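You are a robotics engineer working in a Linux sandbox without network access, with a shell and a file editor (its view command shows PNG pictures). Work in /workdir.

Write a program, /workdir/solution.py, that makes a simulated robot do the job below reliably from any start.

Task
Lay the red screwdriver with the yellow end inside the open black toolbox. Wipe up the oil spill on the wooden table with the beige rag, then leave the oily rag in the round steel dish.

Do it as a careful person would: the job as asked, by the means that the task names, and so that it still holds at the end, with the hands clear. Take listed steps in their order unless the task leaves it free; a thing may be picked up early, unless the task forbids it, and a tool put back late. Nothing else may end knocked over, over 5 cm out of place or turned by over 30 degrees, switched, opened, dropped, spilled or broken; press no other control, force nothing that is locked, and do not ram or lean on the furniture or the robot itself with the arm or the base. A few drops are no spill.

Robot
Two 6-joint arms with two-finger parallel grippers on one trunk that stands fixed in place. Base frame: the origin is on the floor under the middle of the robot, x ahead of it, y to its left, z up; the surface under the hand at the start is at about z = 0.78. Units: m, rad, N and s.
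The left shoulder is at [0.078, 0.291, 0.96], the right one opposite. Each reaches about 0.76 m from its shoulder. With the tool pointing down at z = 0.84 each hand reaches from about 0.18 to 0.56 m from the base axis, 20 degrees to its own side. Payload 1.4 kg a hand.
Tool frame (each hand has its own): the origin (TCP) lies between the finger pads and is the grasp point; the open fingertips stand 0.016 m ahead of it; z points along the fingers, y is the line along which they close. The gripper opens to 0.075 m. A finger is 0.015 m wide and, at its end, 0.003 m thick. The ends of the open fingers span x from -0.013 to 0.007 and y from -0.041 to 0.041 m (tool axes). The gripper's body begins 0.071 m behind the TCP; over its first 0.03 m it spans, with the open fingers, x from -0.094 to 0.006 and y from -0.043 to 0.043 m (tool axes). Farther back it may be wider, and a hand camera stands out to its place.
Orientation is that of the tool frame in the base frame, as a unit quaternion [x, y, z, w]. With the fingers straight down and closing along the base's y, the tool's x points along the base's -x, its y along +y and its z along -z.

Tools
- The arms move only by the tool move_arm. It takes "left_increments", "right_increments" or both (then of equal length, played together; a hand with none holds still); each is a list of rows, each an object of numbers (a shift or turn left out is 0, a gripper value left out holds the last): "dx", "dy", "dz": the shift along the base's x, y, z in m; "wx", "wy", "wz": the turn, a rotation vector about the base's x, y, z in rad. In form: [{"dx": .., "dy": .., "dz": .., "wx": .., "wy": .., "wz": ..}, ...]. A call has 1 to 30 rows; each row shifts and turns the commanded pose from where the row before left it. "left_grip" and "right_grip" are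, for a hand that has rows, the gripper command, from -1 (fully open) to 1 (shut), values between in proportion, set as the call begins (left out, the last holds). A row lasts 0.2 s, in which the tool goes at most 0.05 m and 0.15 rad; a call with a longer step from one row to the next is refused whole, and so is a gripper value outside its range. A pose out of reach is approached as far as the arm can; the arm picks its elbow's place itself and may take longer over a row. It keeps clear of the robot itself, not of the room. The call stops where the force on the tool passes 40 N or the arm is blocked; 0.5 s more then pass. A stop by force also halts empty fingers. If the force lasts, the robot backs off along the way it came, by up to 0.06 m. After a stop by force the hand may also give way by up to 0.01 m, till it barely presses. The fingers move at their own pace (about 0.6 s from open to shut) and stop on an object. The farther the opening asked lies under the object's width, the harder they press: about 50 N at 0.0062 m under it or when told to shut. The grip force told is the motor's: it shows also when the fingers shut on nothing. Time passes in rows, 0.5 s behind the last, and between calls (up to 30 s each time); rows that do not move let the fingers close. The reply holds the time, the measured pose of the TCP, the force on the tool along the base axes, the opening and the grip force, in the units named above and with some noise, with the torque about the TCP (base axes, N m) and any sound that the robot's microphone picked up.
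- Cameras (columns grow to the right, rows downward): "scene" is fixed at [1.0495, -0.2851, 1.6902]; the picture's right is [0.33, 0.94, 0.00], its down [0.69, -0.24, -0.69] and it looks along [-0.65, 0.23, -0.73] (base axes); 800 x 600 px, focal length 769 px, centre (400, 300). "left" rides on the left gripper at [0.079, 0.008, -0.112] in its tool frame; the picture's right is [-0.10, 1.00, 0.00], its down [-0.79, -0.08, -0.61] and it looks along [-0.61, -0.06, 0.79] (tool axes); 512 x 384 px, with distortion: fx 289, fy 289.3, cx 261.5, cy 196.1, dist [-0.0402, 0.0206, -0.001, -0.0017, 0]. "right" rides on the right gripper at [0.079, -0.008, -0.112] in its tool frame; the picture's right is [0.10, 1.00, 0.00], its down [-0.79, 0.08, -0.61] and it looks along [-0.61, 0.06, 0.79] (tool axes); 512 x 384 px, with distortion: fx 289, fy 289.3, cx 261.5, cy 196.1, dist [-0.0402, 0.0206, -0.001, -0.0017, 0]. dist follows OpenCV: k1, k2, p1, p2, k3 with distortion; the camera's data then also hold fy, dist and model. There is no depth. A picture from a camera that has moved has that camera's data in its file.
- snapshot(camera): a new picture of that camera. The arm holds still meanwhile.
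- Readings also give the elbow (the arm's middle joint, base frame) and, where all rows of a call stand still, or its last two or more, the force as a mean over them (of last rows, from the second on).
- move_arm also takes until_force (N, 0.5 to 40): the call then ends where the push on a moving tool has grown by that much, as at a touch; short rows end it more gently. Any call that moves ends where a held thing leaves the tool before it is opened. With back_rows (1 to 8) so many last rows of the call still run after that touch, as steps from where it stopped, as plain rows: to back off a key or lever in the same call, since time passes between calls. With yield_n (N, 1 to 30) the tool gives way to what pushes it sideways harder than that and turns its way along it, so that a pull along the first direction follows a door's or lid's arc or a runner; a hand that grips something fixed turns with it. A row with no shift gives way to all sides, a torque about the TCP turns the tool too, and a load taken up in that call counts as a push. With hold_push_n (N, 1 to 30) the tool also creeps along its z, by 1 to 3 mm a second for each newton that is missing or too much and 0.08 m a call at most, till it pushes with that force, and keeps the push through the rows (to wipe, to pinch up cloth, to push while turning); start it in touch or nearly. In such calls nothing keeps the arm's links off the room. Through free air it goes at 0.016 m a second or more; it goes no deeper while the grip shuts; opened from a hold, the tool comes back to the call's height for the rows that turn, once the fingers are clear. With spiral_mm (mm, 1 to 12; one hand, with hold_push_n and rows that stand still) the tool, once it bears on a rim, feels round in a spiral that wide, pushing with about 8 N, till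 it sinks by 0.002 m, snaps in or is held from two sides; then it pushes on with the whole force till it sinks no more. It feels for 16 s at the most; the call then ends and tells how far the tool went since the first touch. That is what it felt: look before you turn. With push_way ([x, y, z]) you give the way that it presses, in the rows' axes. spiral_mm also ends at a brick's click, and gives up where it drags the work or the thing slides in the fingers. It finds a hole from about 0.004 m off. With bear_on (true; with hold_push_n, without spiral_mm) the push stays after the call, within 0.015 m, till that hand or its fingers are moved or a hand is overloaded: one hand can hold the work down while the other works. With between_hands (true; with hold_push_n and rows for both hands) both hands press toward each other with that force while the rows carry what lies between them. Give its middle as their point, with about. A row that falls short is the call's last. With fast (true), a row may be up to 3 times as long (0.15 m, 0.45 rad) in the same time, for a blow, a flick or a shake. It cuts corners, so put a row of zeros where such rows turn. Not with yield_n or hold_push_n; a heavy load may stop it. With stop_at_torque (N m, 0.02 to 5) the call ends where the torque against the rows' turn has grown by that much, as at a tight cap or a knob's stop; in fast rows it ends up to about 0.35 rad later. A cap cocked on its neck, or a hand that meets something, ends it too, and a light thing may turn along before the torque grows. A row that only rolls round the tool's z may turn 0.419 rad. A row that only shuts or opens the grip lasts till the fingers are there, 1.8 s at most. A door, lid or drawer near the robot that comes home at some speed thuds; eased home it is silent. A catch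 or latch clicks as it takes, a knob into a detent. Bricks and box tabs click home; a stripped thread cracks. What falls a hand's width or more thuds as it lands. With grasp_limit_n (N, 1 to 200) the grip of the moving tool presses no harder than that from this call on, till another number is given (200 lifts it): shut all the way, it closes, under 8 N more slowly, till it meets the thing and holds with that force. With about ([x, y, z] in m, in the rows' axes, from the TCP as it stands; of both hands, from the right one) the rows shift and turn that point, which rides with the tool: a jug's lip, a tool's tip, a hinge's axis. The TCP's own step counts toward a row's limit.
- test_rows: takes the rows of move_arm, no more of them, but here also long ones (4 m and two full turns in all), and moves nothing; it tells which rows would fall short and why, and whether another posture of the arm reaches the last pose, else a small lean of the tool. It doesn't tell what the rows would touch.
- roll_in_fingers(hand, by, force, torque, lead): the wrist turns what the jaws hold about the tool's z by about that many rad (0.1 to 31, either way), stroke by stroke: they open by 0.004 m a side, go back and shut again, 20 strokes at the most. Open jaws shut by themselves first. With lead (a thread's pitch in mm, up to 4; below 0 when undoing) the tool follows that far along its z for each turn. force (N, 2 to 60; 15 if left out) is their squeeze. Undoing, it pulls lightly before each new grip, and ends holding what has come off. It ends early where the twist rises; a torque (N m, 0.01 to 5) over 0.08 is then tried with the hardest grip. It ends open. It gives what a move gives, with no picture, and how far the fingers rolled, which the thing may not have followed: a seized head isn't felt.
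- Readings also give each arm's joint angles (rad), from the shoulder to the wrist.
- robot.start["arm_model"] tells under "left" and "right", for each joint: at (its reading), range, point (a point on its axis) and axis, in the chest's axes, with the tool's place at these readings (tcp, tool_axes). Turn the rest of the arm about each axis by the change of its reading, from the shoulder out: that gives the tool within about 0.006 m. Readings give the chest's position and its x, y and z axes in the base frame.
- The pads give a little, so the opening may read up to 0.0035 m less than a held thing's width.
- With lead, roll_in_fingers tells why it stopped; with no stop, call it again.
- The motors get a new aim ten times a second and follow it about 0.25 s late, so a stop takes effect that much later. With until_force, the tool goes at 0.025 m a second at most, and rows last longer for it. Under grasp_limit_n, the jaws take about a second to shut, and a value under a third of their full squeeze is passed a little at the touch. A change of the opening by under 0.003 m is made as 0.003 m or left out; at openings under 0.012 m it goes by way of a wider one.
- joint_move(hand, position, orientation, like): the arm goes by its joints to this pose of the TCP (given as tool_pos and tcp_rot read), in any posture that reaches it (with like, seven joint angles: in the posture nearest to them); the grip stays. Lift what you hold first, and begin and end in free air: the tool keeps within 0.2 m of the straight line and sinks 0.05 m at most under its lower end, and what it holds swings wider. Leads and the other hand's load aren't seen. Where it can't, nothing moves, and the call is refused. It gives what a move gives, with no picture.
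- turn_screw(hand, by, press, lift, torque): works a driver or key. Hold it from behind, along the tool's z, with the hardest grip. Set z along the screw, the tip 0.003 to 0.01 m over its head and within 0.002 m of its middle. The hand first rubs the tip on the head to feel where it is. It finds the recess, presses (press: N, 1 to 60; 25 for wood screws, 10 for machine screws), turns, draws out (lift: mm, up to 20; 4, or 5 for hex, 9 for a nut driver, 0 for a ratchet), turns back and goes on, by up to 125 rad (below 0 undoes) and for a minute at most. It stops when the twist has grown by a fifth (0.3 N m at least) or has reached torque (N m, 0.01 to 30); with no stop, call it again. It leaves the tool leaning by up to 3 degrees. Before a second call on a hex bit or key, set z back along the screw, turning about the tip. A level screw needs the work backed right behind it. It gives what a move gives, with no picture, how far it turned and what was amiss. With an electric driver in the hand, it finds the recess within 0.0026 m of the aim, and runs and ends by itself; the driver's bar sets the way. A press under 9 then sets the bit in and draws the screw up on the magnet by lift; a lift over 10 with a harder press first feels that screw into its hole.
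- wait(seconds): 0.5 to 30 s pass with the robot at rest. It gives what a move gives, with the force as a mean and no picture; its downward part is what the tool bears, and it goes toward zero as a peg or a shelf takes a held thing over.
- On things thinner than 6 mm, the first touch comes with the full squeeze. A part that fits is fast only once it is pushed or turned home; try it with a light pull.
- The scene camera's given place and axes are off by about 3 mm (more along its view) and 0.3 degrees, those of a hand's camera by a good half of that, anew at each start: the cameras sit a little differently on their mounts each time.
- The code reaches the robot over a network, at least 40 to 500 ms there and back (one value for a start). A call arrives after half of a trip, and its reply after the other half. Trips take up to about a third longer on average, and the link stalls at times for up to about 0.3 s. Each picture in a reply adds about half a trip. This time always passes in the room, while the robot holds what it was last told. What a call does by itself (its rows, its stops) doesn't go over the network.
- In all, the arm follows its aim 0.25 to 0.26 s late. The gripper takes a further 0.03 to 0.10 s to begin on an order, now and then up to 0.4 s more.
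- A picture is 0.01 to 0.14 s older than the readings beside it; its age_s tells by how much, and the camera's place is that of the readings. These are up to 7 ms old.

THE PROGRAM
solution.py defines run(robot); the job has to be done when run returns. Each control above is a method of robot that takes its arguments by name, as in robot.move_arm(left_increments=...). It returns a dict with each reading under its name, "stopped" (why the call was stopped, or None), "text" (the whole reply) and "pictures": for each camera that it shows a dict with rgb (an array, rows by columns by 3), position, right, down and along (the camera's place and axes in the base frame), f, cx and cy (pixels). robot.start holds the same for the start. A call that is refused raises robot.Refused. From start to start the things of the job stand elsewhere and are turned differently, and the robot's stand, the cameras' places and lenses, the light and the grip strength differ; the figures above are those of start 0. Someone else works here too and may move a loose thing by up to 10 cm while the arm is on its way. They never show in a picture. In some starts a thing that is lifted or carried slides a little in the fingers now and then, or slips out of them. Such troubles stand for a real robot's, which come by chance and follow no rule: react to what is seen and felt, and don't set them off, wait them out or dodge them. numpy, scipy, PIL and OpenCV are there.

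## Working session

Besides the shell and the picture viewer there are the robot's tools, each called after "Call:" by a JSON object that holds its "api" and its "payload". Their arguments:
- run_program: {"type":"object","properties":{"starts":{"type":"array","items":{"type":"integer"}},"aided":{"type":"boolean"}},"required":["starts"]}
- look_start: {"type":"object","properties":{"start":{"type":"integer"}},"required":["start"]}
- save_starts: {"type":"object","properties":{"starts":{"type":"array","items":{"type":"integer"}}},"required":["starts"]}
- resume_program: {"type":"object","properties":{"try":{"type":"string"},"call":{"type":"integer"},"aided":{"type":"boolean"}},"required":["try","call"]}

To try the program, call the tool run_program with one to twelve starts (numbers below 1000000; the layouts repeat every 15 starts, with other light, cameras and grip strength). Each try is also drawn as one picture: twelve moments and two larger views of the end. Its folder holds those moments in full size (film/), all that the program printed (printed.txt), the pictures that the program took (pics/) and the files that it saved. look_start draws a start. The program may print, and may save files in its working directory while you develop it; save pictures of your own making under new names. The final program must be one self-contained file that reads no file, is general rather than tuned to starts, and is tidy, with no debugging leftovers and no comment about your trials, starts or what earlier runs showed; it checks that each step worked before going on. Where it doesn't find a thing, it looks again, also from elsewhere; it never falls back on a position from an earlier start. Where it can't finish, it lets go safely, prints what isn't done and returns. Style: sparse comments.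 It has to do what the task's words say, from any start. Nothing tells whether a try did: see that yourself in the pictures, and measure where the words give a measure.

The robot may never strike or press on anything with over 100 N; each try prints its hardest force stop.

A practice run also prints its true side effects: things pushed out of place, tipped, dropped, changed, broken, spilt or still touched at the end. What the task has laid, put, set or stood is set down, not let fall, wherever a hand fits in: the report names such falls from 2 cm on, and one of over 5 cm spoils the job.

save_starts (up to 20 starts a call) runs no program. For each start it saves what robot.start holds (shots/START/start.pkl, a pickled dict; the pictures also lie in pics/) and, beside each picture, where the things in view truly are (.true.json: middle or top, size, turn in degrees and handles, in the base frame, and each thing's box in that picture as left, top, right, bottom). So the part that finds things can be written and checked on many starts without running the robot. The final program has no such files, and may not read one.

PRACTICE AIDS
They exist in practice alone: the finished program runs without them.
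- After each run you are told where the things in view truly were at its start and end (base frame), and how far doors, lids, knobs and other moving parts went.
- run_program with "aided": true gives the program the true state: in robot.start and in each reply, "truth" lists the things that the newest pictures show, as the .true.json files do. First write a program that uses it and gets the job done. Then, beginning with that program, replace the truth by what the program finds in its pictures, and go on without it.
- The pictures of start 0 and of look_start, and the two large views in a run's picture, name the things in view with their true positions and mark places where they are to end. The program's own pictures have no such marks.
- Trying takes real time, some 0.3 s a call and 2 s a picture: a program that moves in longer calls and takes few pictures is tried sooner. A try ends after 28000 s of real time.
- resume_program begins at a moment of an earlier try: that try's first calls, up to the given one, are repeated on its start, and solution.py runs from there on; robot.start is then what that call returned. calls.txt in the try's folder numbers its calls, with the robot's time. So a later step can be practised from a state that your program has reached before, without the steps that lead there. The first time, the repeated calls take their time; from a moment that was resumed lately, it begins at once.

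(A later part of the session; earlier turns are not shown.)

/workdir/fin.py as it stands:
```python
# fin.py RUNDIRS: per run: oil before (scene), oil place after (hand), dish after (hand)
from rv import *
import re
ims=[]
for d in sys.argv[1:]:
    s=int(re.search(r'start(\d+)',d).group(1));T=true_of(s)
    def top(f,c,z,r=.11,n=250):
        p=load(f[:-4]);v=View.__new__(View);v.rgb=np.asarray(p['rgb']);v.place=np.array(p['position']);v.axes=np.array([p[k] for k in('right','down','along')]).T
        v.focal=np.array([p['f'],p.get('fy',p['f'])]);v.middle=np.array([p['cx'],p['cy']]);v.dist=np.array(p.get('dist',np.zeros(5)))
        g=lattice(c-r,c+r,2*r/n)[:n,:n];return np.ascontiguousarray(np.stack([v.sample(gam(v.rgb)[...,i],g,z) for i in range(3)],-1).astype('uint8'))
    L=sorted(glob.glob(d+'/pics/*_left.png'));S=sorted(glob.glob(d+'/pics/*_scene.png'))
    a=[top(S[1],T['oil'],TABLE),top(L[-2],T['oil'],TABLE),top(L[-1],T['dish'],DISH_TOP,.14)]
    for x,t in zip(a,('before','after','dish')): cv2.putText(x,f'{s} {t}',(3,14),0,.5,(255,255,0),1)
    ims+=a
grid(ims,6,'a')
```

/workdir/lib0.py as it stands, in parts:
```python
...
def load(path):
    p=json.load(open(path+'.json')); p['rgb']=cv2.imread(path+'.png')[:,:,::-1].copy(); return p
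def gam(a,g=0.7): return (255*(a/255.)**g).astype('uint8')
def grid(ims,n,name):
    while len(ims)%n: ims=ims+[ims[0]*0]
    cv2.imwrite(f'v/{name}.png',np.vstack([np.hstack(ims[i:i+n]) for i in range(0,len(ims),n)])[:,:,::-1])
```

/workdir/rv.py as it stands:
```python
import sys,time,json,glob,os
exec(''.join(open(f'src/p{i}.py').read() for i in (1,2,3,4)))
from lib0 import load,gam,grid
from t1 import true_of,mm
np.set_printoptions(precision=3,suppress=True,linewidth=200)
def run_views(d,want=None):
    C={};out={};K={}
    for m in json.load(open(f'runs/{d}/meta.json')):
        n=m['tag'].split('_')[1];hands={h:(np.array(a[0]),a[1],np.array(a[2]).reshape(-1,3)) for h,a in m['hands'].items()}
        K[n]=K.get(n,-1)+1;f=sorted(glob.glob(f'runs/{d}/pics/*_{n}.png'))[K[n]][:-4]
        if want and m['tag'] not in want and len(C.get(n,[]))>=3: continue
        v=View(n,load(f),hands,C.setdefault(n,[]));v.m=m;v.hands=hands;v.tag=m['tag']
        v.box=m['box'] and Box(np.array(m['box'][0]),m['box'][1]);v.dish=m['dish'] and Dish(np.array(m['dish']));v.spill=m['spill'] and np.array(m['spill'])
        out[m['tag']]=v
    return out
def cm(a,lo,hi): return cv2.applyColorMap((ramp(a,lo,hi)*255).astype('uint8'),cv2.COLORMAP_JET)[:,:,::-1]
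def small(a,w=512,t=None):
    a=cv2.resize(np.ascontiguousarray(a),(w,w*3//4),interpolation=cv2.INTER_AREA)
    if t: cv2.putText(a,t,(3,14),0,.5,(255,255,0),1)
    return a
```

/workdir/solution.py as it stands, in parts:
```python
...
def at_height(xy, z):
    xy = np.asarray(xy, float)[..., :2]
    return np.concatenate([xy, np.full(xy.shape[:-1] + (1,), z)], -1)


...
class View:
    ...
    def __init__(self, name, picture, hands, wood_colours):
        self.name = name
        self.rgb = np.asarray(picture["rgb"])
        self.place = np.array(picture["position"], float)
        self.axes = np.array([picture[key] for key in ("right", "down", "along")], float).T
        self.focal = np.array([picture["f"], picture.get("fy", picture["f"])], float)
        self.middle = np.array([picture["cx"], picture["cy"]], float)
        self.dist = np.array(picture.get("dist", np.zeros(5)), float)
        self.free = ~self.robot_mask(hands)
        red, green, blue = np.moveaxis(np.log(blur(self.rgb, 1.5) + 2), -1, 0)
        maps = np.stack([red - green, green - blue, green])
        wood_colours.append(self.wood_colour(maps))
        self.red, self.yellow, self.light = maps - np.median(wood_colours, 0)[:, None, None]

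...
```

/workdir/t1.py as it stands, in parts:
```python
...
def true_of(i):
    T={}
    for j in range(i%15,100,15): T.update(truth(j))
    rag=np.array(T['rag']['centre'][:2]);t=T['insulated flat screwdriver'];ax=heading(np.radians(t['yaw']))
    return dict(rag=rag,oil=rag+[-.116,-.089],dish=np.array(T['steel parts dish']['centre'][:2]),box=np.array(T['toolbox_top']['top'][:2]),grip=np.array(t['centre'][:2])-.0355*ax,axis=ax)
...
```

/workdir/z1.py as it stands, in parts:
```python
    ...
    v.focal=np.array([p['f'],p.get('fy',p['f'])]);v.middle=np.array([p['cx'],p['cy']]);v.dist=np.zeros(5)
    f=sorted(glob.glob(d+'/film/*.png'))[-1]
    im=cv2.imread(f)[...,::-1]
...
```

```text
truly, at the start (base frame, m): insulated flat screwdriver middle [0.184, 0.014, 0.792], turned -107.0 degrees; toolbox top [0.48, -0.29, 0.784], turned -180.0 degrees; rag middle [0.571, 0.293, 0.793], its own corners [[0.547, 0.232, 0.781], [0.448, 0.335, 0.794], [0.546, 0.315, 0.805], [0.705, 0.224, 0.781]], 27% lying open; parts dish top [0.234, 0.235, 0.794], turned -115.0 degrees; steel parts dish middle [0.234, 0.235, 0.801], turned -115.0 degrees; chair-end toolbox latch middle [0.33, -0.495, 0.873], turned to 165.0 degrees (shut 0.0, open 165.0); toolbox middle [0.476, -0.29, 0.855], turned -180.0 degrees; large adjustable wrench middle [0.468, -0.33, 0.794], turned -94.0 degrees; front-end toolbox latch middle [0.33, -0.085, 0.873], turned to 165.0 degrees (shut 0.0, open 165.0); large ratchet lever middle [0.453, -0.169, 0.803], turned to 25.0 degrees (shut -25.0, open 25.0); small adjustable wrench middle [0.402, -0.1, 0.79], turned 90.0 degrees; medium adjustable wrench middle [0.551, -0.345, 0.792], turned -93.0 degrees; large ratchet middle [0.44, -0.084, 0.798], turned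 -90.0 degrees; small adjustable wrench worm middle [0.407, -0.037, 0.79], turned to 1161.3 degrees (shut 0.0, open 2555.0); small adjustable wrench jaw middle [0.411, -0.02, 0.791], slid to 0.0107 (shut 0.0, open 0.023); short extension bar middle [0.48, -0.065, 0.792], turned -90.0 degrees
truly, at the end (base frame, m): insulated flat screwdriver middle [0.412, -0.295, 0.796], turned -89.0 degrees; toolbox top [0.48, -0.29, 0.784], turned -180.0 degrees; rag middle [0.24, 0.238, 0.816], its own corners [[0.222, 0.233, 0.795], [0.261, 0.268, 0.795], [0.263, 0.268, 0.848], [0.199, 0.246, 0.798]], 11% lying open; parts dish top [0.234, 0.235, 0.794], turned -115.0 degrees; steel parts dish middle [0.234, 0.235, 0.801], turned -115.0 degrees; chair-end toolbox latch middle [0.33, -0.495, 0.873], turned to 165.0 degrees (shut 0.0, open 165.0); front-end toolbox latch middle [0.33, -0.085, 0.873], turned to 165.0 degrees (shut 0.0, open 165.0); toolbox middle [0.476, -0.29, 0.855], turned -180.0 degrees; large adjustable wrench middle [0.468, -0.33, 0.794], turned -94.0 degrees; large ratchet lever middle [0.453, -0.169, 0.803], turned to 25.0 degrees (shut -25.0, open 25.0); large adjustable wrench worm middle [0.451, -0.446, 0.796], turned to 1858.1 degrees (shut 0.0, open 2555.0); small adjustable wrench middle [0.402, -0.1, 0.79], turned 90.0 degrees; large ratchet middle [0.44, -0.084, 0.798], turned -90.0 degrees; medium adjustable wrench middle [0.551, -0.345, 0.792], turned -93.0 degrees; small adjustable wrench worm middle [0.407, -0.037, 0.79], turned to 1161.3 degrees (shut 0.0, open 2555.0); medium adjustable wrench worm middle [0.538, -0.438, 0.793], turned to 1509.7 degrees (shut 0.0, open 2555.0)
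truly, parts that move: chair-end toolbox latch turns from 0 (shut) to 165 (open) degrees: 165 at the start, 165 to 165 on the way, 165 at the end; front-end toolbox latch turns from 0 (shut) to 165 (open) degrees: 165 at the start, 165 to 165 on the way, 165 at the end; large ratchet lever turns from -25 (shut) to 25 (open) degrees: 25 at the start, 25 to 25 on the way, 25 at the end; small adjustable wrench worm turns from 0 (shut) to 2555 (open) degrees: 1161.3 at the start, 1161.3 to 1161.3 on the way, 1161.3 at the end; small adjustable wrench jaw slides from 0 (shut) to 23 (open) mm: 10.7 at the start, 10.7 to 10.7 on the way, 10.7 at the end; medium adjustable wrench jaw slides from 0 (shut) to 35 (open) mm: 20.8 at the start, 20.8 to 20.8 on the way, 20.8 at the end; large adjustable wrench worm turns from 0 (shut) to 2555 (open) degrees: 1858.1 at the start, 1858.1 to 1858.1 on the way, 1858.1 at the end; medium adjustable wrench worm turns from 0 (shut) to 2555 (open) degrees: 1509.7 at the start, 1509.7 to 1509.7 on the way, 1509.7 at the end

start 523: the program ran to its end; ended at 130 s after 68 calls; force stops 0; side effects: none; picture: runs/030_start523/film.png
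truly, at the start (base frame, m): insulated flat screwdriver middle [0.391, -0.181, 0.792], turned -102.0 degrees; toolbox top [0.63, -0.34, 0.784], turned -180.0 degrees; rag middle [0.721, 0.244, 0.793], its own corners [[0.697, 0.182, 0.781], [0.598, 0.285, 0.794], [0.696, 0.265, 0.805], [0.855, 0.175, 0.781]], 27% lying open; parts dish top [0.422, 0.244, 0.794], turned 136.0 degrees; steel parts dish middle [0.422, 0.244, 0.801], turned 136.0 degrees; chair-end toolbox latch middle [0.48, -0.545, 0.873], turned to 165.0 degrees (shut 0.0, open 165.0); front-end toolbox latch middle [0.48, -0.135, 0.873], turned to 165.0 degrees (shut 0.0, open 165.0); large adjustable wrench jaw middle [0.58, -0.524, 0.796], slid to 0.032 (shut 0.0, open 0.044); large adjustable wrench worm middle [0.601, -0.496, 0.796], turned to 1858.1 degrees (shut 0.0, open 2555.0); large adjustable wrench middle [0.619, -0.379, 0.794], turned -94.0 degrees; toolbox middle [0.626, -0.34, 0.855], turned -180.0 degrees; small adjustable wrench middle [0.552, -0.149, 0.79], turned 90.0 degrees; medium adjustable wrench jaw middle [0.676, -0.512, 0.794], slid to 0.0208 (shut 0.0, open 0.035); large ratchet middle [0.59, -0.134, 0.798], turned -90.0 degrees
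truly, at the end (base frame, m): insulated flat screwdriver middle [0.569, -0.374, 0.796], turned -91.0 degrees; toolbox top [0.63, -0.34, 0.784], turned -180.0 degrees; rag middle [0.428, 0.243, 0.816], its own corners [[0.427, 0.221, 0.795], [0.334, 0.266, 0.832], [0.422, 0.266, 0.826], [0.437, 0.193, 0.795]], 12% lying open; parts dish top [0.422, 0.244, 0.794], turned 136.0 degrees; steel parts dish middle [0.422, 0.244, 0.801], turned 136.0 degrees; front-end toolbox latch middle [0.48, -0.135, 0.873], turned to 165.0 degrees (shut 0.0, open 165.0); small adjustable wrench middle [0.552, -0.149, 0.79], turned 90.0 degrees; toolbox middle [0.626, -0.34, 0.855], turned -180.0 degrees; large adjustable wrench middle [0.619, -0.379, 0.794], turned -94.0 degrees; large ratchet middle [0.59, -0.134, 0.798], turned -90.0 degrees; large adjustable wrench jaw middle [0.58, -0.524, 0.796], slid to 0.032 (shut 0.0, open 0.044); large adjustable wrench worm middle [0.601, -0.496, 0.796], turned to 1858.1 degrees (shut 0.0, open 2555.0)
truly, parts that move: chair-end toolbox latch turns from 0 (shut) to 165 (open) degrees: 165 at the start, 165 to 165 on the way, 165 at the end; front-end toolbox latch turns from 0 (shut) to 165 (open) degrees: 165 at the start, 165 to 165 on the way, 165 at the end; large adjustable wrench jaw slides from 0 (shut) to 44 (open) mm: 32 at the start, 32 to 32 on the way, 32 at the end; large adjustable wrench worm turns from 0 (shut) to 2555 (open) degrees: 1858.1 at the start, 1858.1 to 1858.1 on the way, 1858.1 at the end; medium adjustable wrench jaw slides from 0 (shut) to 35 (open) mm: 20.8 at the start, 20.8 to 20.8 on the way, 20.8 at the end; medium adjustable wrench worm turns from 0 (shut) to 2555 (open) degrees: 1509.7 at the start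, 1509.7 to 1509.7 on the way, 1509.7 at the end; toolbox lid turns from 0 (shut) to 112 (open) degrees: 112 at the start, 112 to 112 on the way, 112 at the end; small adjustable wrench worm turns from 0 (shut) to 2555 (open) degrees: 1161.3 at the start, 1161.3 to 1161.3 on the way, 1161.3 at the end

start 539: the program ran to its end; ended at 167 s after 70 calls; force stops 0; side effects: none; picture: runs/030_start539/film.png
truly, at the start (base frame, m): insulated flat screwdriver middle [0.337, -0.172, 0.792], turned 151.0 degrees; toolbox top [0.58, -0.34, 0.784], turned -180.0 degrees; rag middle [0.671, 0.243, 0.793], its own corners [[0.647, 0.182, 0.781], [0.548, 0.285, 0.794], [0.646, 0.265, 0.805], [0.805, 0.174, 0.781]], 27% lying open; parts dish top [0.373, 0.199, 0.794], turned -24.0 degrees; front-end toolbox latch middle [0.43, -0.135, 0.873], turned to 165.0 degrees (shut 0.0, open 165.0); steel parts dish middle [0.373, 0.199, 0.801], turned -24.0 degrees; small adjustable wrench middle [0.502, -0.15, 0.79], turned 90.0 degrees; large ratchet middle [0.54, -0.134, 0.798], turned -90.0 degrees; short extension bar middle [0.58, -0.115, 0.792], turned -90.0 degrees; teal flat screwdriver middle [0.605, -0.164, 0.792], turned -97.0 degrees; brown cross-head screwdriver middle [0.64, -0.165, 0.796], turned -90.0 degrees; toolbox middle [0.576, -0.34, 0.855], turned -180.0 degrees; small ratchet middle [0.674, -0.143, 0.795], turned -90.0 degrees; large adjustable wrench middle [0.568, -0.38, 0.794], turned -94.0 degrees
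truly, at the end (base frame, m): insulated flat screwdriver middle [0.512, -0.344, 0.796], turned 85.0 degrees; toolbox top [0.58, -0.34, 0.784], turned 180.0 degrees; rag middle [0.378, 0.199, 0.815], its own corners [[0.366, 0.196, 0.795], [0.313, 0.256, 0.814], [0.376, 0.209, 0.826], [0.351, 0.139, 0.806]], 12% lying open; parts dish top [0.373, 0.199, 0.794], turned -24.0 degrees; front-end toolbox latch middle [0.43, -0.135, 0.873], turned to 165.0 degrees (shut 0.0, open 165.0); steel parts dish middle [0.373, 0.199, 0.801], turned -24.0 degrees; toolbox middle [0.576, -0.34, 0.855], turned 180.0 degrees; small adjustable wrench middle [0.502, -0.15, 0.79], turned 90.0 degrees; large adjustable wrench middle [0.57, -0.38, 0.794], turned -95.0 degrees; large ratchet middle [0.54, -0.134, 0.798], turned -89.0 degrees; large adjustable wrench jaw middle [0.528, -0.524, 0.796], slid to 0.032 (shut 0.0, open 0.044); large adjustable wrench worm middle [0.55, -0.496, 0.796], turned to 1858.1 degrees (shut 0.0, open 2555.0); short extension bar middle [0.58, -0.115, 0.792], turned -90.0 degrees; teal flat screwdriver middle [0.605, -0.164, 0.792], turned -97.0 degrees; medium adjustable wrench middle [0.651, -0.395, 0.792], turned -93.0 degrees
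truly, parts that move: front-end toolbox latch turns from 0 (shut) to 165 (open) degrees: 165 at the start, 165 to 165 on the way, 165 at the end; large adjustable wrench worm turns from 0 (shut) to 2555 (open) degrees: 1858.1 at the start, 1858.1 to 1858.1 on the way, 1858.1 at the end; large adjustable wrench jaw slides from 0 (shut) to 44 (open) mm: 32 at the start, 32 to 32 on the way, 32 at the end; chair-end toolbox latch turns from 0 (shut) to 165 (open) degrees: 165 at the start, 165 to 165 on the way, 165 at the end; medium adjustable wrench jaw slides from 0 (shut) to 35 (open) mm: 20.8 at the start, 20.8 to 20.8 on the way, 20.8 at the end; medium adjustable wrench worm turns from 0 (shut) to 2555 (open) degrees: 1509.7 at the start, 1509.7 to 1509.7 on the way, 1509.7 at the end; toolbox lid turns from 0 (shut) to 112 (open) degrees: 112 at the start, 112 to 112 on the way, 112 at the end; large ratchet lever turns from -25 (shut) to 25 (open) degrees: 25 at the start, 25 to 25 on the way, 25 at the end

start 560: the program ran to its end; ended at 127 s after 70 calls; force stops 0; side effects: none; picture: runs/030_start560/film.png
truly, at the start (base frame, m): insulated flat screwdriver middle [0.235, -0.237, 0.792], turned 84.0 degrees; rag middle [0.621, 0.294, 0.793], its own corners [[0.597, 0.232, 0.781], [0.498, 0.335, 0.794], [0.596, 0.315, 0.805], [0.755, 0.225, 0.781]], 27% lying open; parts dish top [0.349, 0.19, 0.794], turned -2.0 degrees; front-end toolbox latch middle [0.38, -0.085, 0.873], turned to 165.0 degrees (shut 0.0, open 165.0); steel parts dish middle [0.349, 0.19, 0.801], turned -2.0 degrees; small adjustable wrench middle [0.452, -0.099, 0.79], turned 90.0 degrees; large ratchet middle [0.49, -0.084, 0.798], turned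 -90.0 degrees; short extension bar middle [0.53, -0.065, 0.792], turned -90.0 degrees; toolbox middle [0.526, -0.29, 0.855], turned -180.0 degrees; teal flat screwdriver middle [0.555, -0.114, 0.792], turned -97.0 degrees; brown cross-head screwdriver middle [0.59, -0.115, 0.796], turned -90.0 degrees; large adjustable wrench middle [0.518, -0.329, 0.794], turned -94.0 degrees; small ratchet middle [0.624, -0.093, 0.795], turned -90.0 degrees; large adjustable wrench worm middle [0.501, -0.446, 0.796], turned to 1858.1 degrees (shut 0.0, open 2555.0); medium adjustable wrench middle [0.601, -0.344, 0.792], turned -93.0 degrees; large adjustable wrench jaw middle [0.48, -0.474, 0.796], slid to 0.032 (shut 0.0, open 0.044)
truly, at the end (base frame, m): insulated flat screwdriver middle [0.473, -0.306, 0.796], turned 90.0 degrees; rag middle [0.358, 0.186, 0.813], its own corners [[0.337, 0.175, 0.795], [0.329, 0.227, 0.796], [0.344, 0.233, 0.798], [0.385, 0.171, 0.797]], 11% lying open; parts dish top [0.349, 0.19, 0.794], turned -2.0 degrees; chair-end toolbox latch middle [0.38, -0.495, 0.873], turned to 165.0 degrees (shut 0.0, open 165.0); steel parts dish middle [0.349, 0.19, 0.801], turned -2.0 degrees; front-end toolbox latch middle [0.38, -0.085, 0.873], turned to 165.0 degrees (shut 0.0, open 165.0); toolbox middle [0.526, -0.29, 0.855], turned -180.0 degrees; large adjustable wrench middle [0.519, -0.329, 0.794], turned -94.0 degrees; large adjustable wrench jaw middle [0.48, -0.474, 0.796], slid to 0.032 (shut 0.0, open 0.044); large adjustable wrench worm middle [0.501, -0.446, 0.796], turned to 1858.1 degrees (shut 0.0, open 2555.0); small adjustable wrench middle [0.452, -0.099, 0.79], turned 90.0 degrees; large ratchet middle [0.49, -0.084, 0.798], turned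 -90.0 degrees; medium adjustable wrench middle [0.601, -0.344, 0.792], turned -93.0 degrees; medium adjustable wrench jaw middle [0.576, -0.462, 0.794], slid to 0.0208 (shut 0.0, open 0.035); medium adjustable wrench worm middle [0.588, -0.438, 0.793], turned to 1509.7 degrees (shut 0.0, open 2555.0); short extension bar middle [0.53, -0.065, 0.792], turned -90.0 degrees
truly, parts that move: front-end toolbox latch turns from 0 (shut) to 165 (open) degrees: 165 at the start, 165 to 165 on the way, 165 at the end; large adjustable wrench worm turns from 0 (shut) to 2555 (open) degrees: 1858.1 at the start, 1858.1 to 1858.1 on the way, 1858.1 at the end; large adjustable wrench jaw slides from 0 (shut) to 44 (open) mm: 32 at the start, 32 to 32 on the way, 32 at the end; medium adjustable wrench jaw slides from 0 (shut) to 35 (open) mm: 20.8 at the start, 20.8 to 20.8 on the way, 20.8 at the end; medium adjustable wrench worm turns from 0 (shut) to 2555 (open) degrees: 1509.7 at the start, 1509.7 to 1509.7 on the way, 1509.7 at the end; chair-end toolbox latch turns from 0 (shut) to 165 (open) degrees: 165 at the start, 165 to 165 on the way, 165 at the end; toolbox lid turns from 0 (shut) to 112 (open) degrees: 112 at the start, 112 to 112 on the way, 112 at the end; carrying handle turns from 0 (shut) to 90 (open) degrees: 0 at the start, 0 to 0 on the way, 0 at the end

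start 576: the program ran to its end; ended at 144 s after 71 calls; force stops 0; side effects: none; picture: runs/030_start576/film.png
truly, at the start (base frame, m): insulated flat screwdriver middle [0.283, -0.231, 0.792], turned 163.0 degrees; toolbox top [0.53, -0.44, 0.784], turned -180.0 degrees; rag middle [0.621, 0.144, 0.793], its own corners [[0.597, 0.082, 0.781], [0.498, 0.185, 0.794], [0.596, 0.165, 0.805], [0.755, 0.075, 0.781]], 27% lying open; parts dish top [0.305, 0.172, 0.794], turned -110.0 degrees; steel parts dish middle [0.305, 0.172, 0.801], turned -110.0 degrees; front-end toolbox latch middle [0.38, -0.235, 0.873], turned to 165.0 degrees (shut 0.0, open 165.0); small adjustable wrench middle [0.452, -0.249, 0.79], turned 90.0 degrees; large ratchet middle [0.49, -0.234, 0.798], turned -90.0 degrees; short extension bar middle [0.53, -0.215, 0.792], turned -90.0 degrees; teal flat screwdriver middle [0.556, -0.264, 0.792], turned -97.0 degrees; brown cross-head screwdriver middle [0.59, -0.265, 0.796], turned -90.0 degrees
truly, at the end (base frame, m): insulated flat screwdriver middle [0.471, -0.455, 0.796], turned 83.0 degrees; toolbox top [0.53, -0.44, 0.784], turned -180.0 degrees; rag middle [0.305, 0.165, 0.816], its own corners [[0.281, 0.142, 0.795], [0.262, 0.199, 0.795], [0.304, 0.183, 0.829], [0.286, 0.107, 0.818]], 11% lying open; parts dish top [0.305, 0.172, 0.794], turned -110.0 degrees; front-end toolbox latch middle [0.38, -0.235, 0.873], turned to 165.0 degrees (shut 0.0, open 165.0); steel parts dish middle [0.305, 0.172, 0.801], turned -110.0 degrees; small adjustable wrench middle [0.452, -0.249, 0.79], turned 90.0 degrees; large ratchet middle [0.49, -0.234, 0.798], turned -90.0 degrees; toolbox middle [0.526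, -0.44, 0.855], turned -180.0 degrees; short extension bar middle [0.53, -0.215, 0.792], turned -90.0 degrees; teal flat screwdriver middle [0.556, -0.264, 0.792], turned -97.0 degrees; large adjustable wrench middle [0.519, -0.479, 0.794], turned -94.0 degrees; brown cross-head screwdriver middle [0.59, -0.265, 0.796], turned -90.0 degrees; small ratchet middle [0.624, -0.243, 0.795], turned -90.0 degrees; large adjustable wrench worm middle [0.501, -0.596, 0.796], turned to 1858.1 degrees (shut 0.0, open 2555.0); large adjustable wrench jaw middle [0.48, -0.624, 0.796], slid to 0.032 (shut 0.0, open 0.044)
truly, parts that move: front-end toolbox latch turns from 0 (shut) to 165 (open) degrees: 165 at the start, 165 to 165 on the way, 165 at the end; large adjustable wrench worm turns from 0 (shut) to 2555 (open) degrees: 1858.1 at the start, 1858.1 to 1858.1 on the way, 1858.1 at the end; large adjustable wrench jaw slides from 0 (shut) to 44 (open) mm: 32 at the start, 32 to 32 on the way, 32 at the end; medium adjustable wrench worm turns from 0 (shut) to 2555 (open) degrees: 1509.7 at the start, 1509.7 to 1509.7 on the way, 1509.7 at the end; medium adjustable wrench jaw slides from 0 (shut) to 35 (open) mm: 20.8 at the start, 20.8 to 20.8 on the way, 20.8 at the end; toolbox lid turns from 0 (shut) to 112 (open) degrees: 112 at the start, 112 to 112 on the way, 112 at the end; large ratchet lever turns from -25 (shut) to 25 (open) degrees: 25 at the start, 25 to 25 on the way, 25 at the end; small adjustable wrench worm turns from 0 (shut) to 2555 (open) degrees: 1161.3 at the start, 1161.3 to 1161.3 on the way, 1161.3 at the end

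start 594: the program ran to its end; ended at 155 s after 70 calls; force stops 0; side effects: none; picture: runs/030_start594/film.png
truly, at the start (base frame, m): insulated flat screwdriver middle [0.342, -0.194, 0.792], turned -142.0 degrees; rag middle [0.671, 0.294, 0.793], its own corners [[0.647, 0.232, 0.781], [0.548, 0.335, 0.794], [0.646, 0.315, 0.805], [0.805, 0.225, 0.781]], 27% lying open; parts dish top [0.391, 0.253, 0.794], turned -107.0 degrees; front-end toolbox latch middle [0.43, -0.085, 0.873], turned to 165.0 degrees (shut 0.0, open 165.0); steel parts dish middle [0.391, 0.253, 0.801], turned -107.0 degrees; teal flat screwdriver middle [0.605, -0.114, 0.792], turned -97.0 degrees; toolbox middle [0.576, -0.29, 0.855], turned -180.0 degrees; brown cross-head screwdriver middle [0.64, -0.115, 0.796], turned -90.0 degrees
truly, at the end (base frame, m): rag middle [0.391, 0.253, 0.816], its own corners [[0.362, 0.24, 0.795], [0.292, 0.274, 0.826], [0.355, 0.25, 0.799], [0.397, 0.221, 0.795]], 13% lying open; parts dish top [0.391, 0.253, 0.794], turned -107.0 degrees; steel parts dish middle [0.391, 0.253, 0.801], turned -107.0 degrees; chair-end toolbox latch middle [0.43, -0.495, 0.873], turned to 165.0 degrees (shut 0.0, open 165.0); front-end toolbox latch middle [0.43, -0.085, 0.873], turned to 165.0 degrees (shut 0.0, open 165.0); toolbox middle [0.576, -0.29, 0.855], turned -180.0 degrees; large adjustable wrench middle [0.568, -0.329, 0.794], turned -94.0 degrees; medium adjustable wrench middle [0.651, -0.344, 0.792], turned -93.0 degrees; medium adjustable wrench jaw middle [0.626, -0.462, 0.794], slid to 0.0208 (shut 0.0, open 0.035); medium adjustable wrench worm middle [0.638, -0.438, 0.793], turned to 1509.7 degrees (shut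 0.0, open 2555.0)
truly, parts that move: front-end toolbox latch turns from 0 (shut) to 165 (open) degrees: 165 at the start, 165 to 165 on the way, 165 at the end; chair-end toolbox latch turns from 0 (shut) to 165 (open) degrees: 165 at the start, 165 to 165 on the way, 165 at the end; medium adjustable wrench jaw slides from 0 (shut) to 35 (open) mm: 20.8 at the start, 20.8 to 20.8 on the way, 20.8 at the end; medium adjustable wrench worm turns from 0 (shut) to 2555 (open) degrees: 1509.7 at the start, 1509.7 to 1509.7 on the way, 1509.7 at the end; toolbox lid turns from 0 (shut) to 112 (open) degrees: 112 at the start, 112 to 112 on the way, 112 at the end; large ratchet lever turns from -25 (shut) to 25 (open) degrees: 25 at the start, 25 to 25 on the way, 25 at the end; small adjustable wrench jaw slides from 0 (shut) to 23 (open) mm: 10.7 at the start, 10.7 to 10.7 on the way, 10.7 at the end; large adjustable wrench jaw slides from 0 (shut) to 44 (open) mm: 32 at the start, 32 to 32 on the way, 32 at the end
```

```bash
cd /workdir && mkdir -p keep && for d in runs/030_*; do mkdir -p keep/$(basename $d); cp -r $d/pics keep/$(basename $d)/; done; python fin.py runs/030_* && cp v/a.png v/fin030.png; cat runs/030_*/printed.txt
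```

```text
(no output)
```

View /workdir/v/a.png

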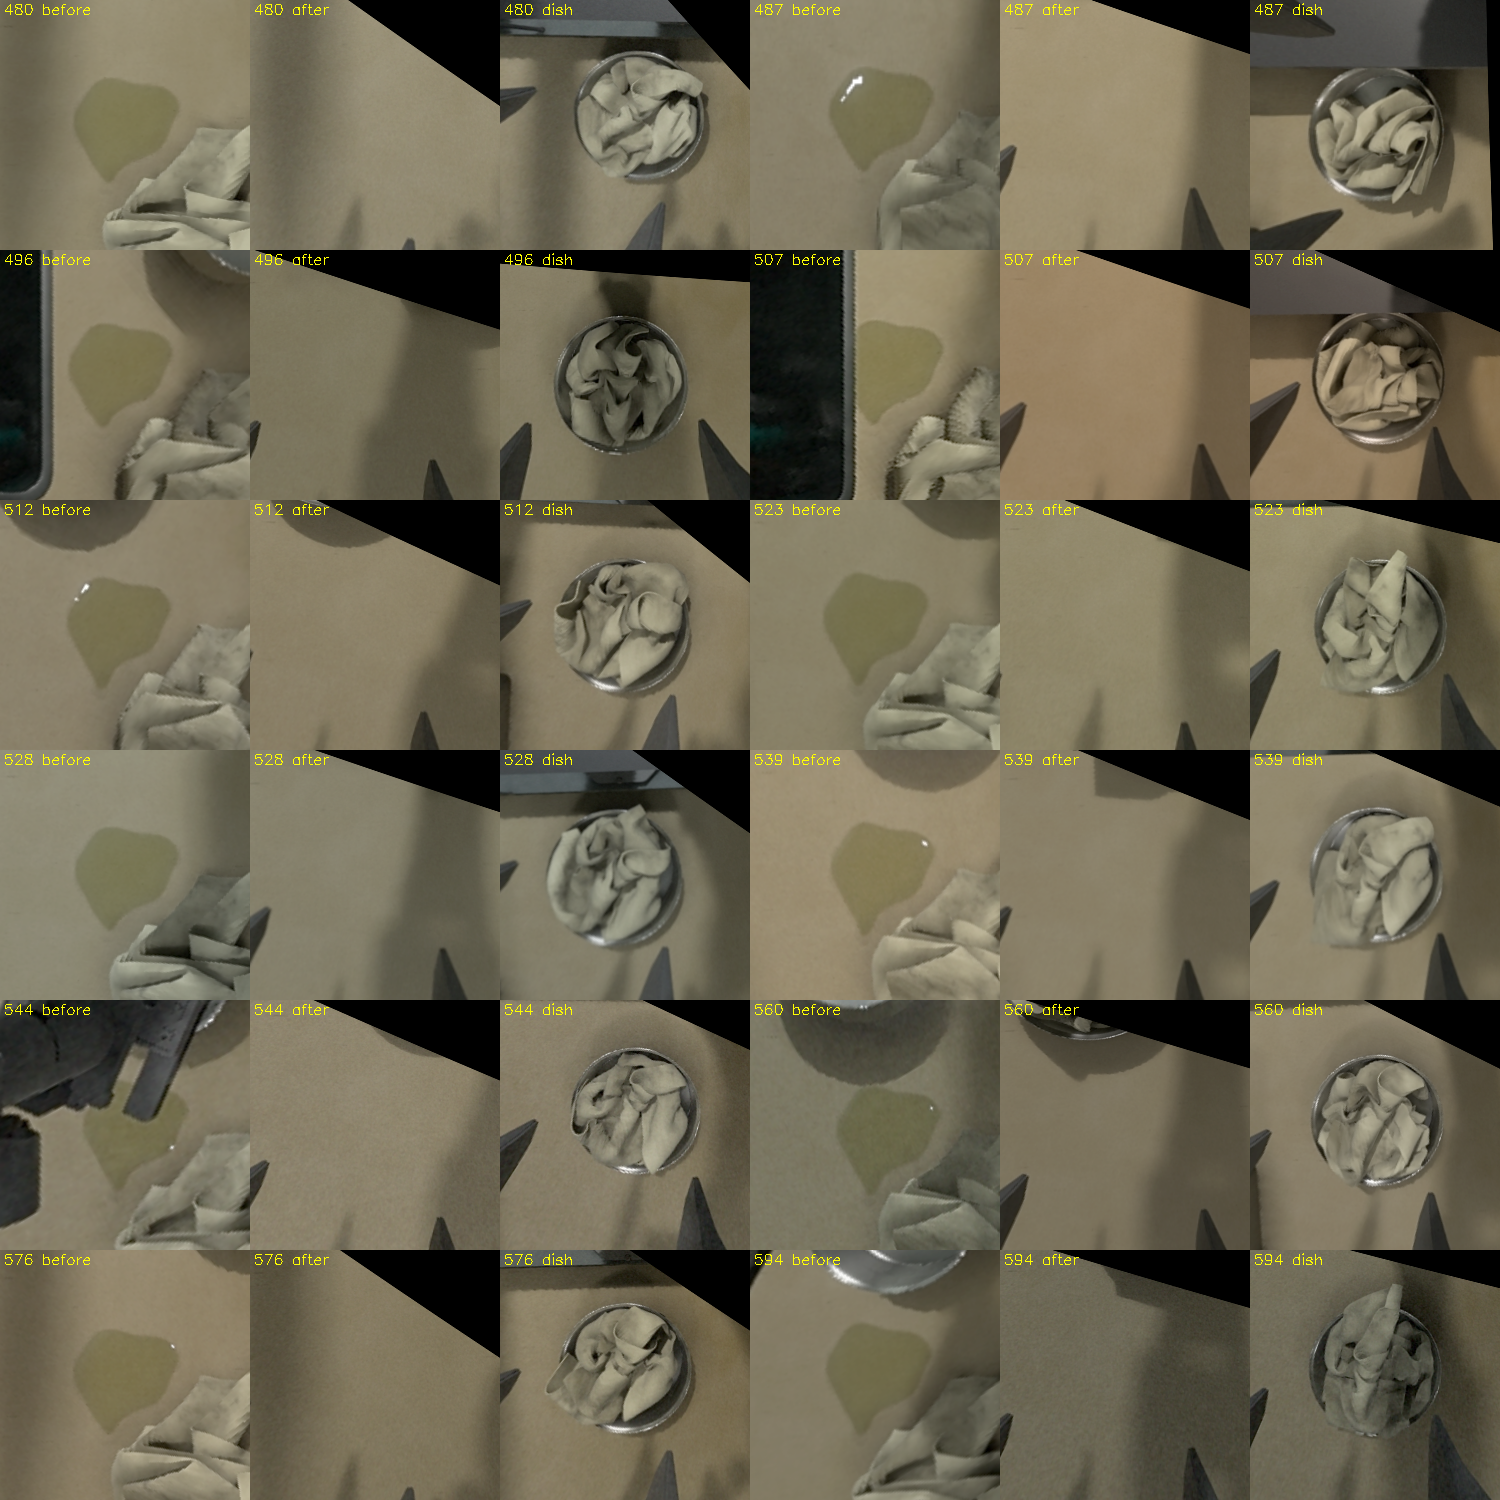

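```bash
cd /workdir && cat > z8.py <<'E'
from rv import *
ims=[]
for d in sorted(glob.glob('runs/030_*')):
    R=sorted(glob.glob(d+'/pics/*_right.png'))
    ims.append(small(gam(np.asarray(load(R[-1][:-4])['rgb'])),400,d[-3:]+' '+os.path.basename(R[-1])))
grid(ims,4,'b')
E
python z8.py; cut -c1-170 runs/030_start544/calls.txt | sed -n 10,36p
```

```text
10 14.1 s snapshot
11 14.4 s snapshot
12 16.5 s snapshot
13 21.0 s move_arm
14 21.2 s snapshot
15 24.5 s move_arm
16 24.7 s snapshot
17 28.9 s move_arm
18 29.9 s move_arm
19 30.1 s snapshot
20 32.2 s move_arm
21 33.5 s move_arm
22 36.5 s move_arm
23 36.7 s snapshot
24 37.1 s snapshot
25 40.7 s move_arm
26 44.4 s move_arm
27 47.0 s move_arm
28 48.5 s move_arm
29 48.8 s snapshot
30 52.9 s move_arm
31 53.1 s snapshot
32 53.5 s snapshot
33 55.5 s move_arm
34 55.7 s snapshot
35 56.6 s snapshot
36 58.7 s move_arm
```

View /workdir/v/b.png

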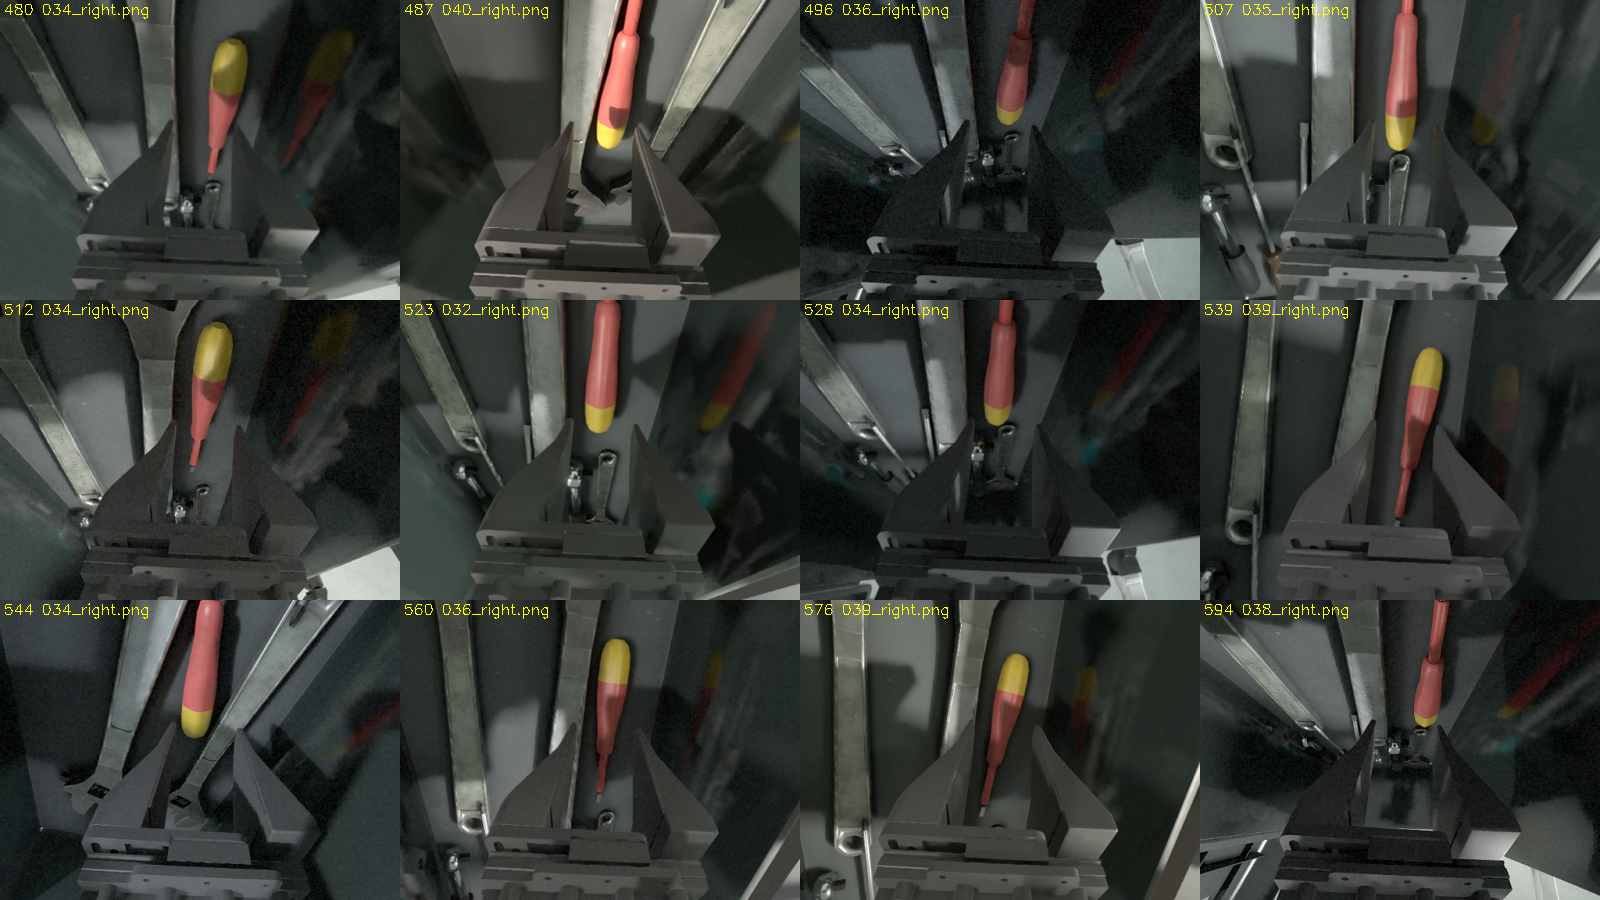

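View /workdir/runs/030_start594/film.png

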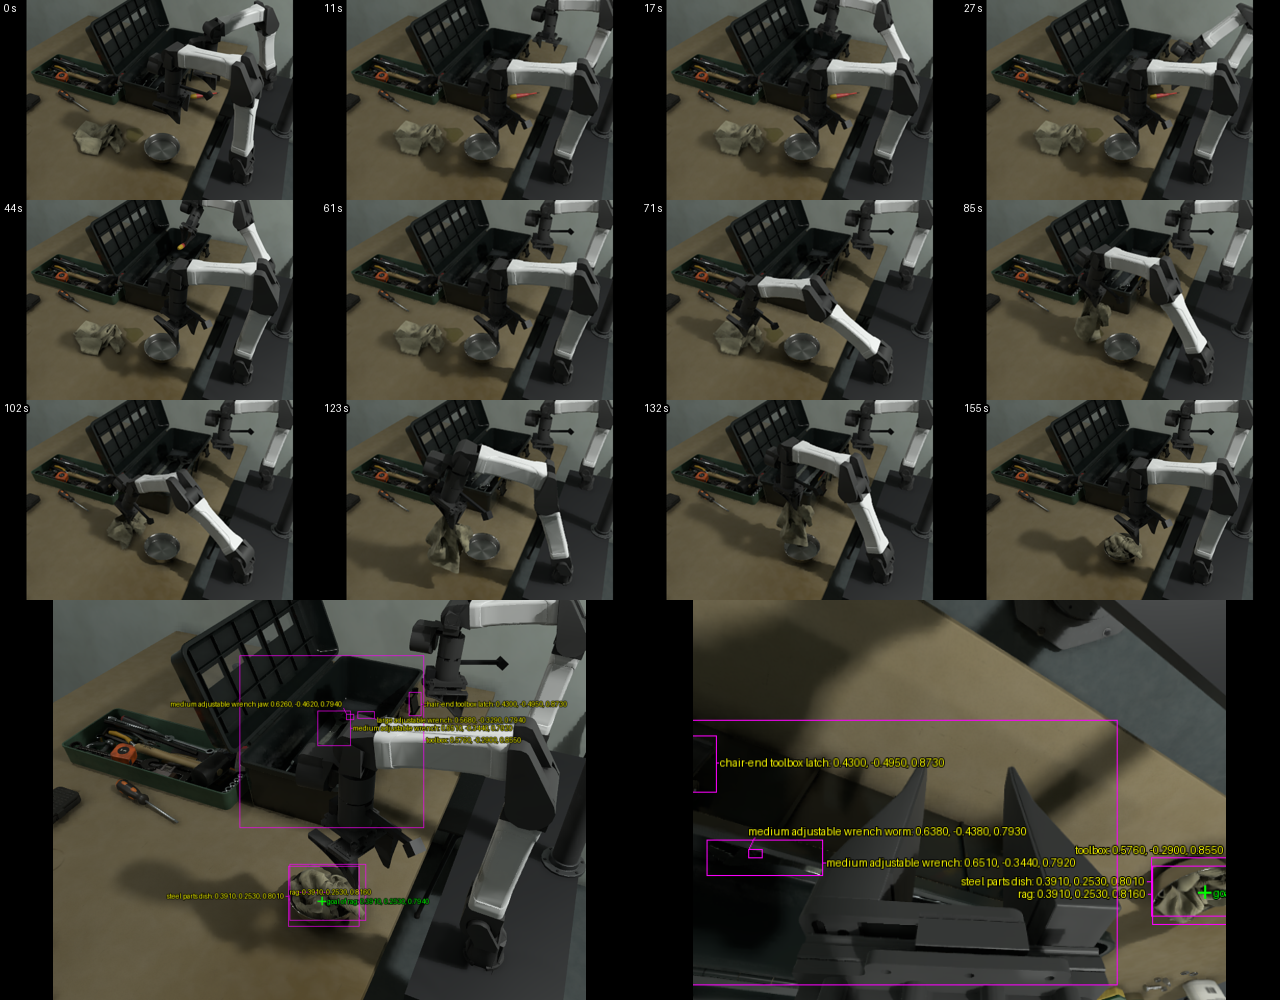

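```bash
cd /workdir && ls runs/030_start512/film | tail -4; cat > z9.py <<'E'
from rv import *
import re
from PIL import Image
ims=[]
for d in sorted(glob.glob('runs/030_*')):
    s=int(d[-3:]);T=true_of(s)
    p=load(sorted(glob.glob(d+'/pics/*_scene.png'))[0][:-4])
    A=np.array([p[k] for k in('right','down','along')]);l=A@(at_height(T['dish'],.81)-np.array(p['position']))
    F=sorted(f for f in glob.glob(d+'/film/*.png') if Image.open(f).size==(800,600)) or sorted(glob.glob(d+'/film/*.png'))
    im=Image.open(F[-1]).convert('RGB');k=im.size[0]/800
    u,v=k*(l[:2]/l[2]*p['f']+[p['cx'],p['cy']]);r=k*.13*p['f']/l[2]
    a=np.ascontiguousarray(gam(np.asarray(im.crop((int(u-r),int(v-r),int(u+r),int(v+r))).resize((330,330),Image.BICUBIC))))
    cv2.putText(a,f'{s} {os.path.basename(F[-1])}',(3,14),0,.5,(255,255,0),1);ims.append(a)
grid(ims,4,'b')
E
python z9.py
cmp solution.py runs/030_start480/solution.py && cmp solution.py final_v3.py && echo same; grep -nE "open\(|\.load\(|pickle|truth|imwrite|savez|import |print\(|#" solution.py; python -m pyflakes solution.py 2>&1 | head
```

```text
08_87s.png
09_100s.png
10_113s.png
11_125s.png
same
2:from collections import namedtuple
3:from itertools import chain, product
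5:import cv2
6:import numpy as np
7:from scipy import ndimage
8:from scipy.spatial import ConvexHull
9:from scipy.spatial.transform import Rotation
51:# Geometry. A pose is (x, y, z, lean about x, lean about y, yaw) of a downward tool.
221:# Vision. Colours are log ratios, taken relative to the wood in the same picture.
546:# Motion. The joints are soft, so a touch is made by aiming a little beyond the surface.
765:# The job
1084:        # The pinched fold stands out behind the fingers till the dish has caught it.
1120:                print(f"Trying again: {trouble}.")
1143:        print("Not done: the toolbox was not found, so nothing was touched.")
1146:        print("Not done: the screwdriver is not in the toolbox.")
1149:        print("Not done: the oil is not all wiped up.")
1151:        print("Not done: the rag is not in the dish.")
python3.13: No module named pyflakes
```

View /workdir/v/b.png

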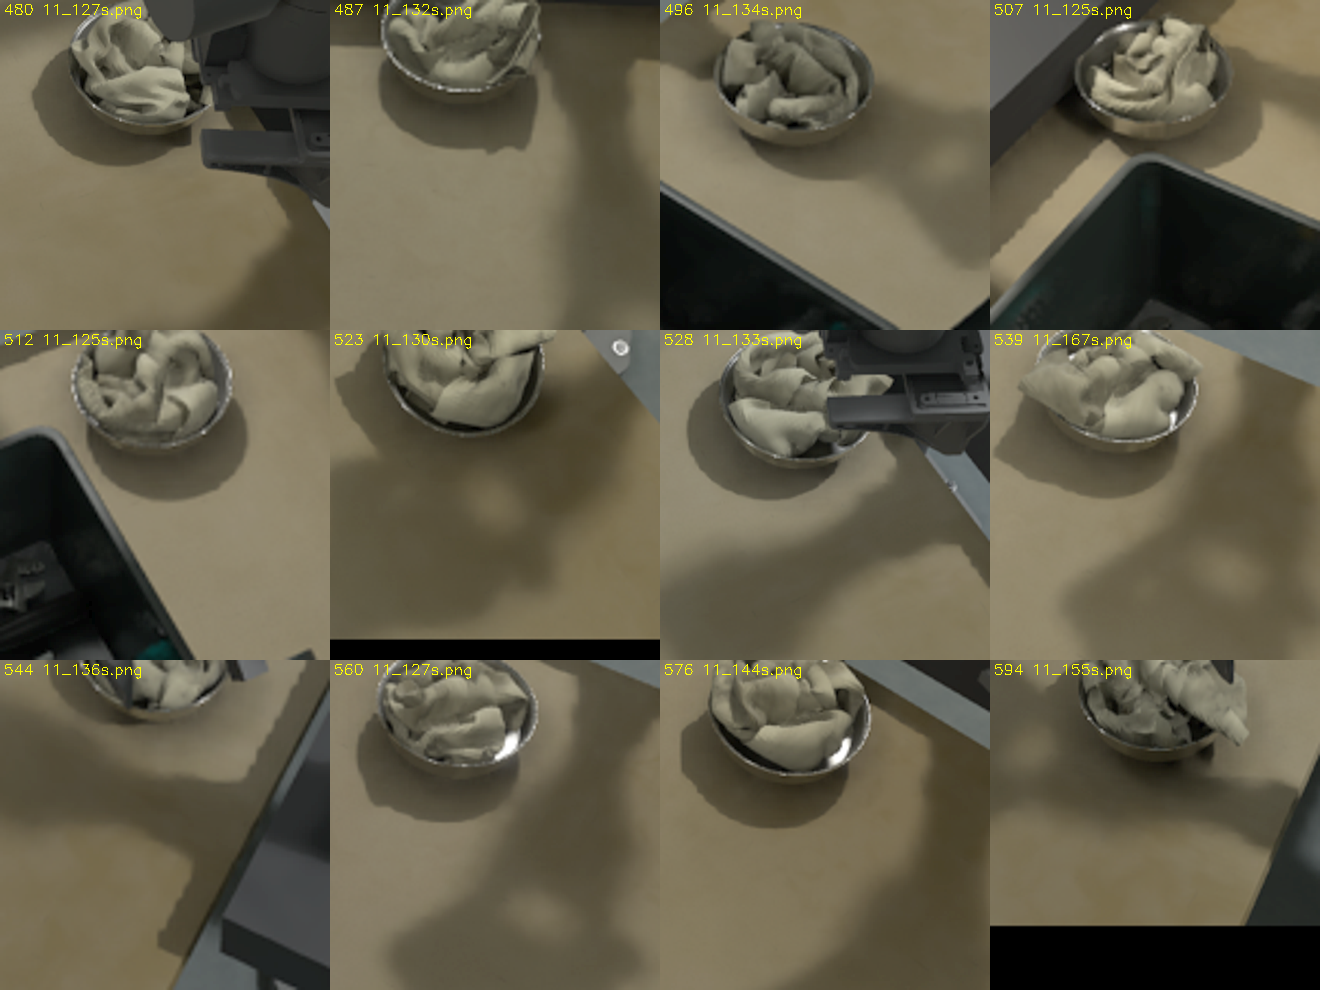

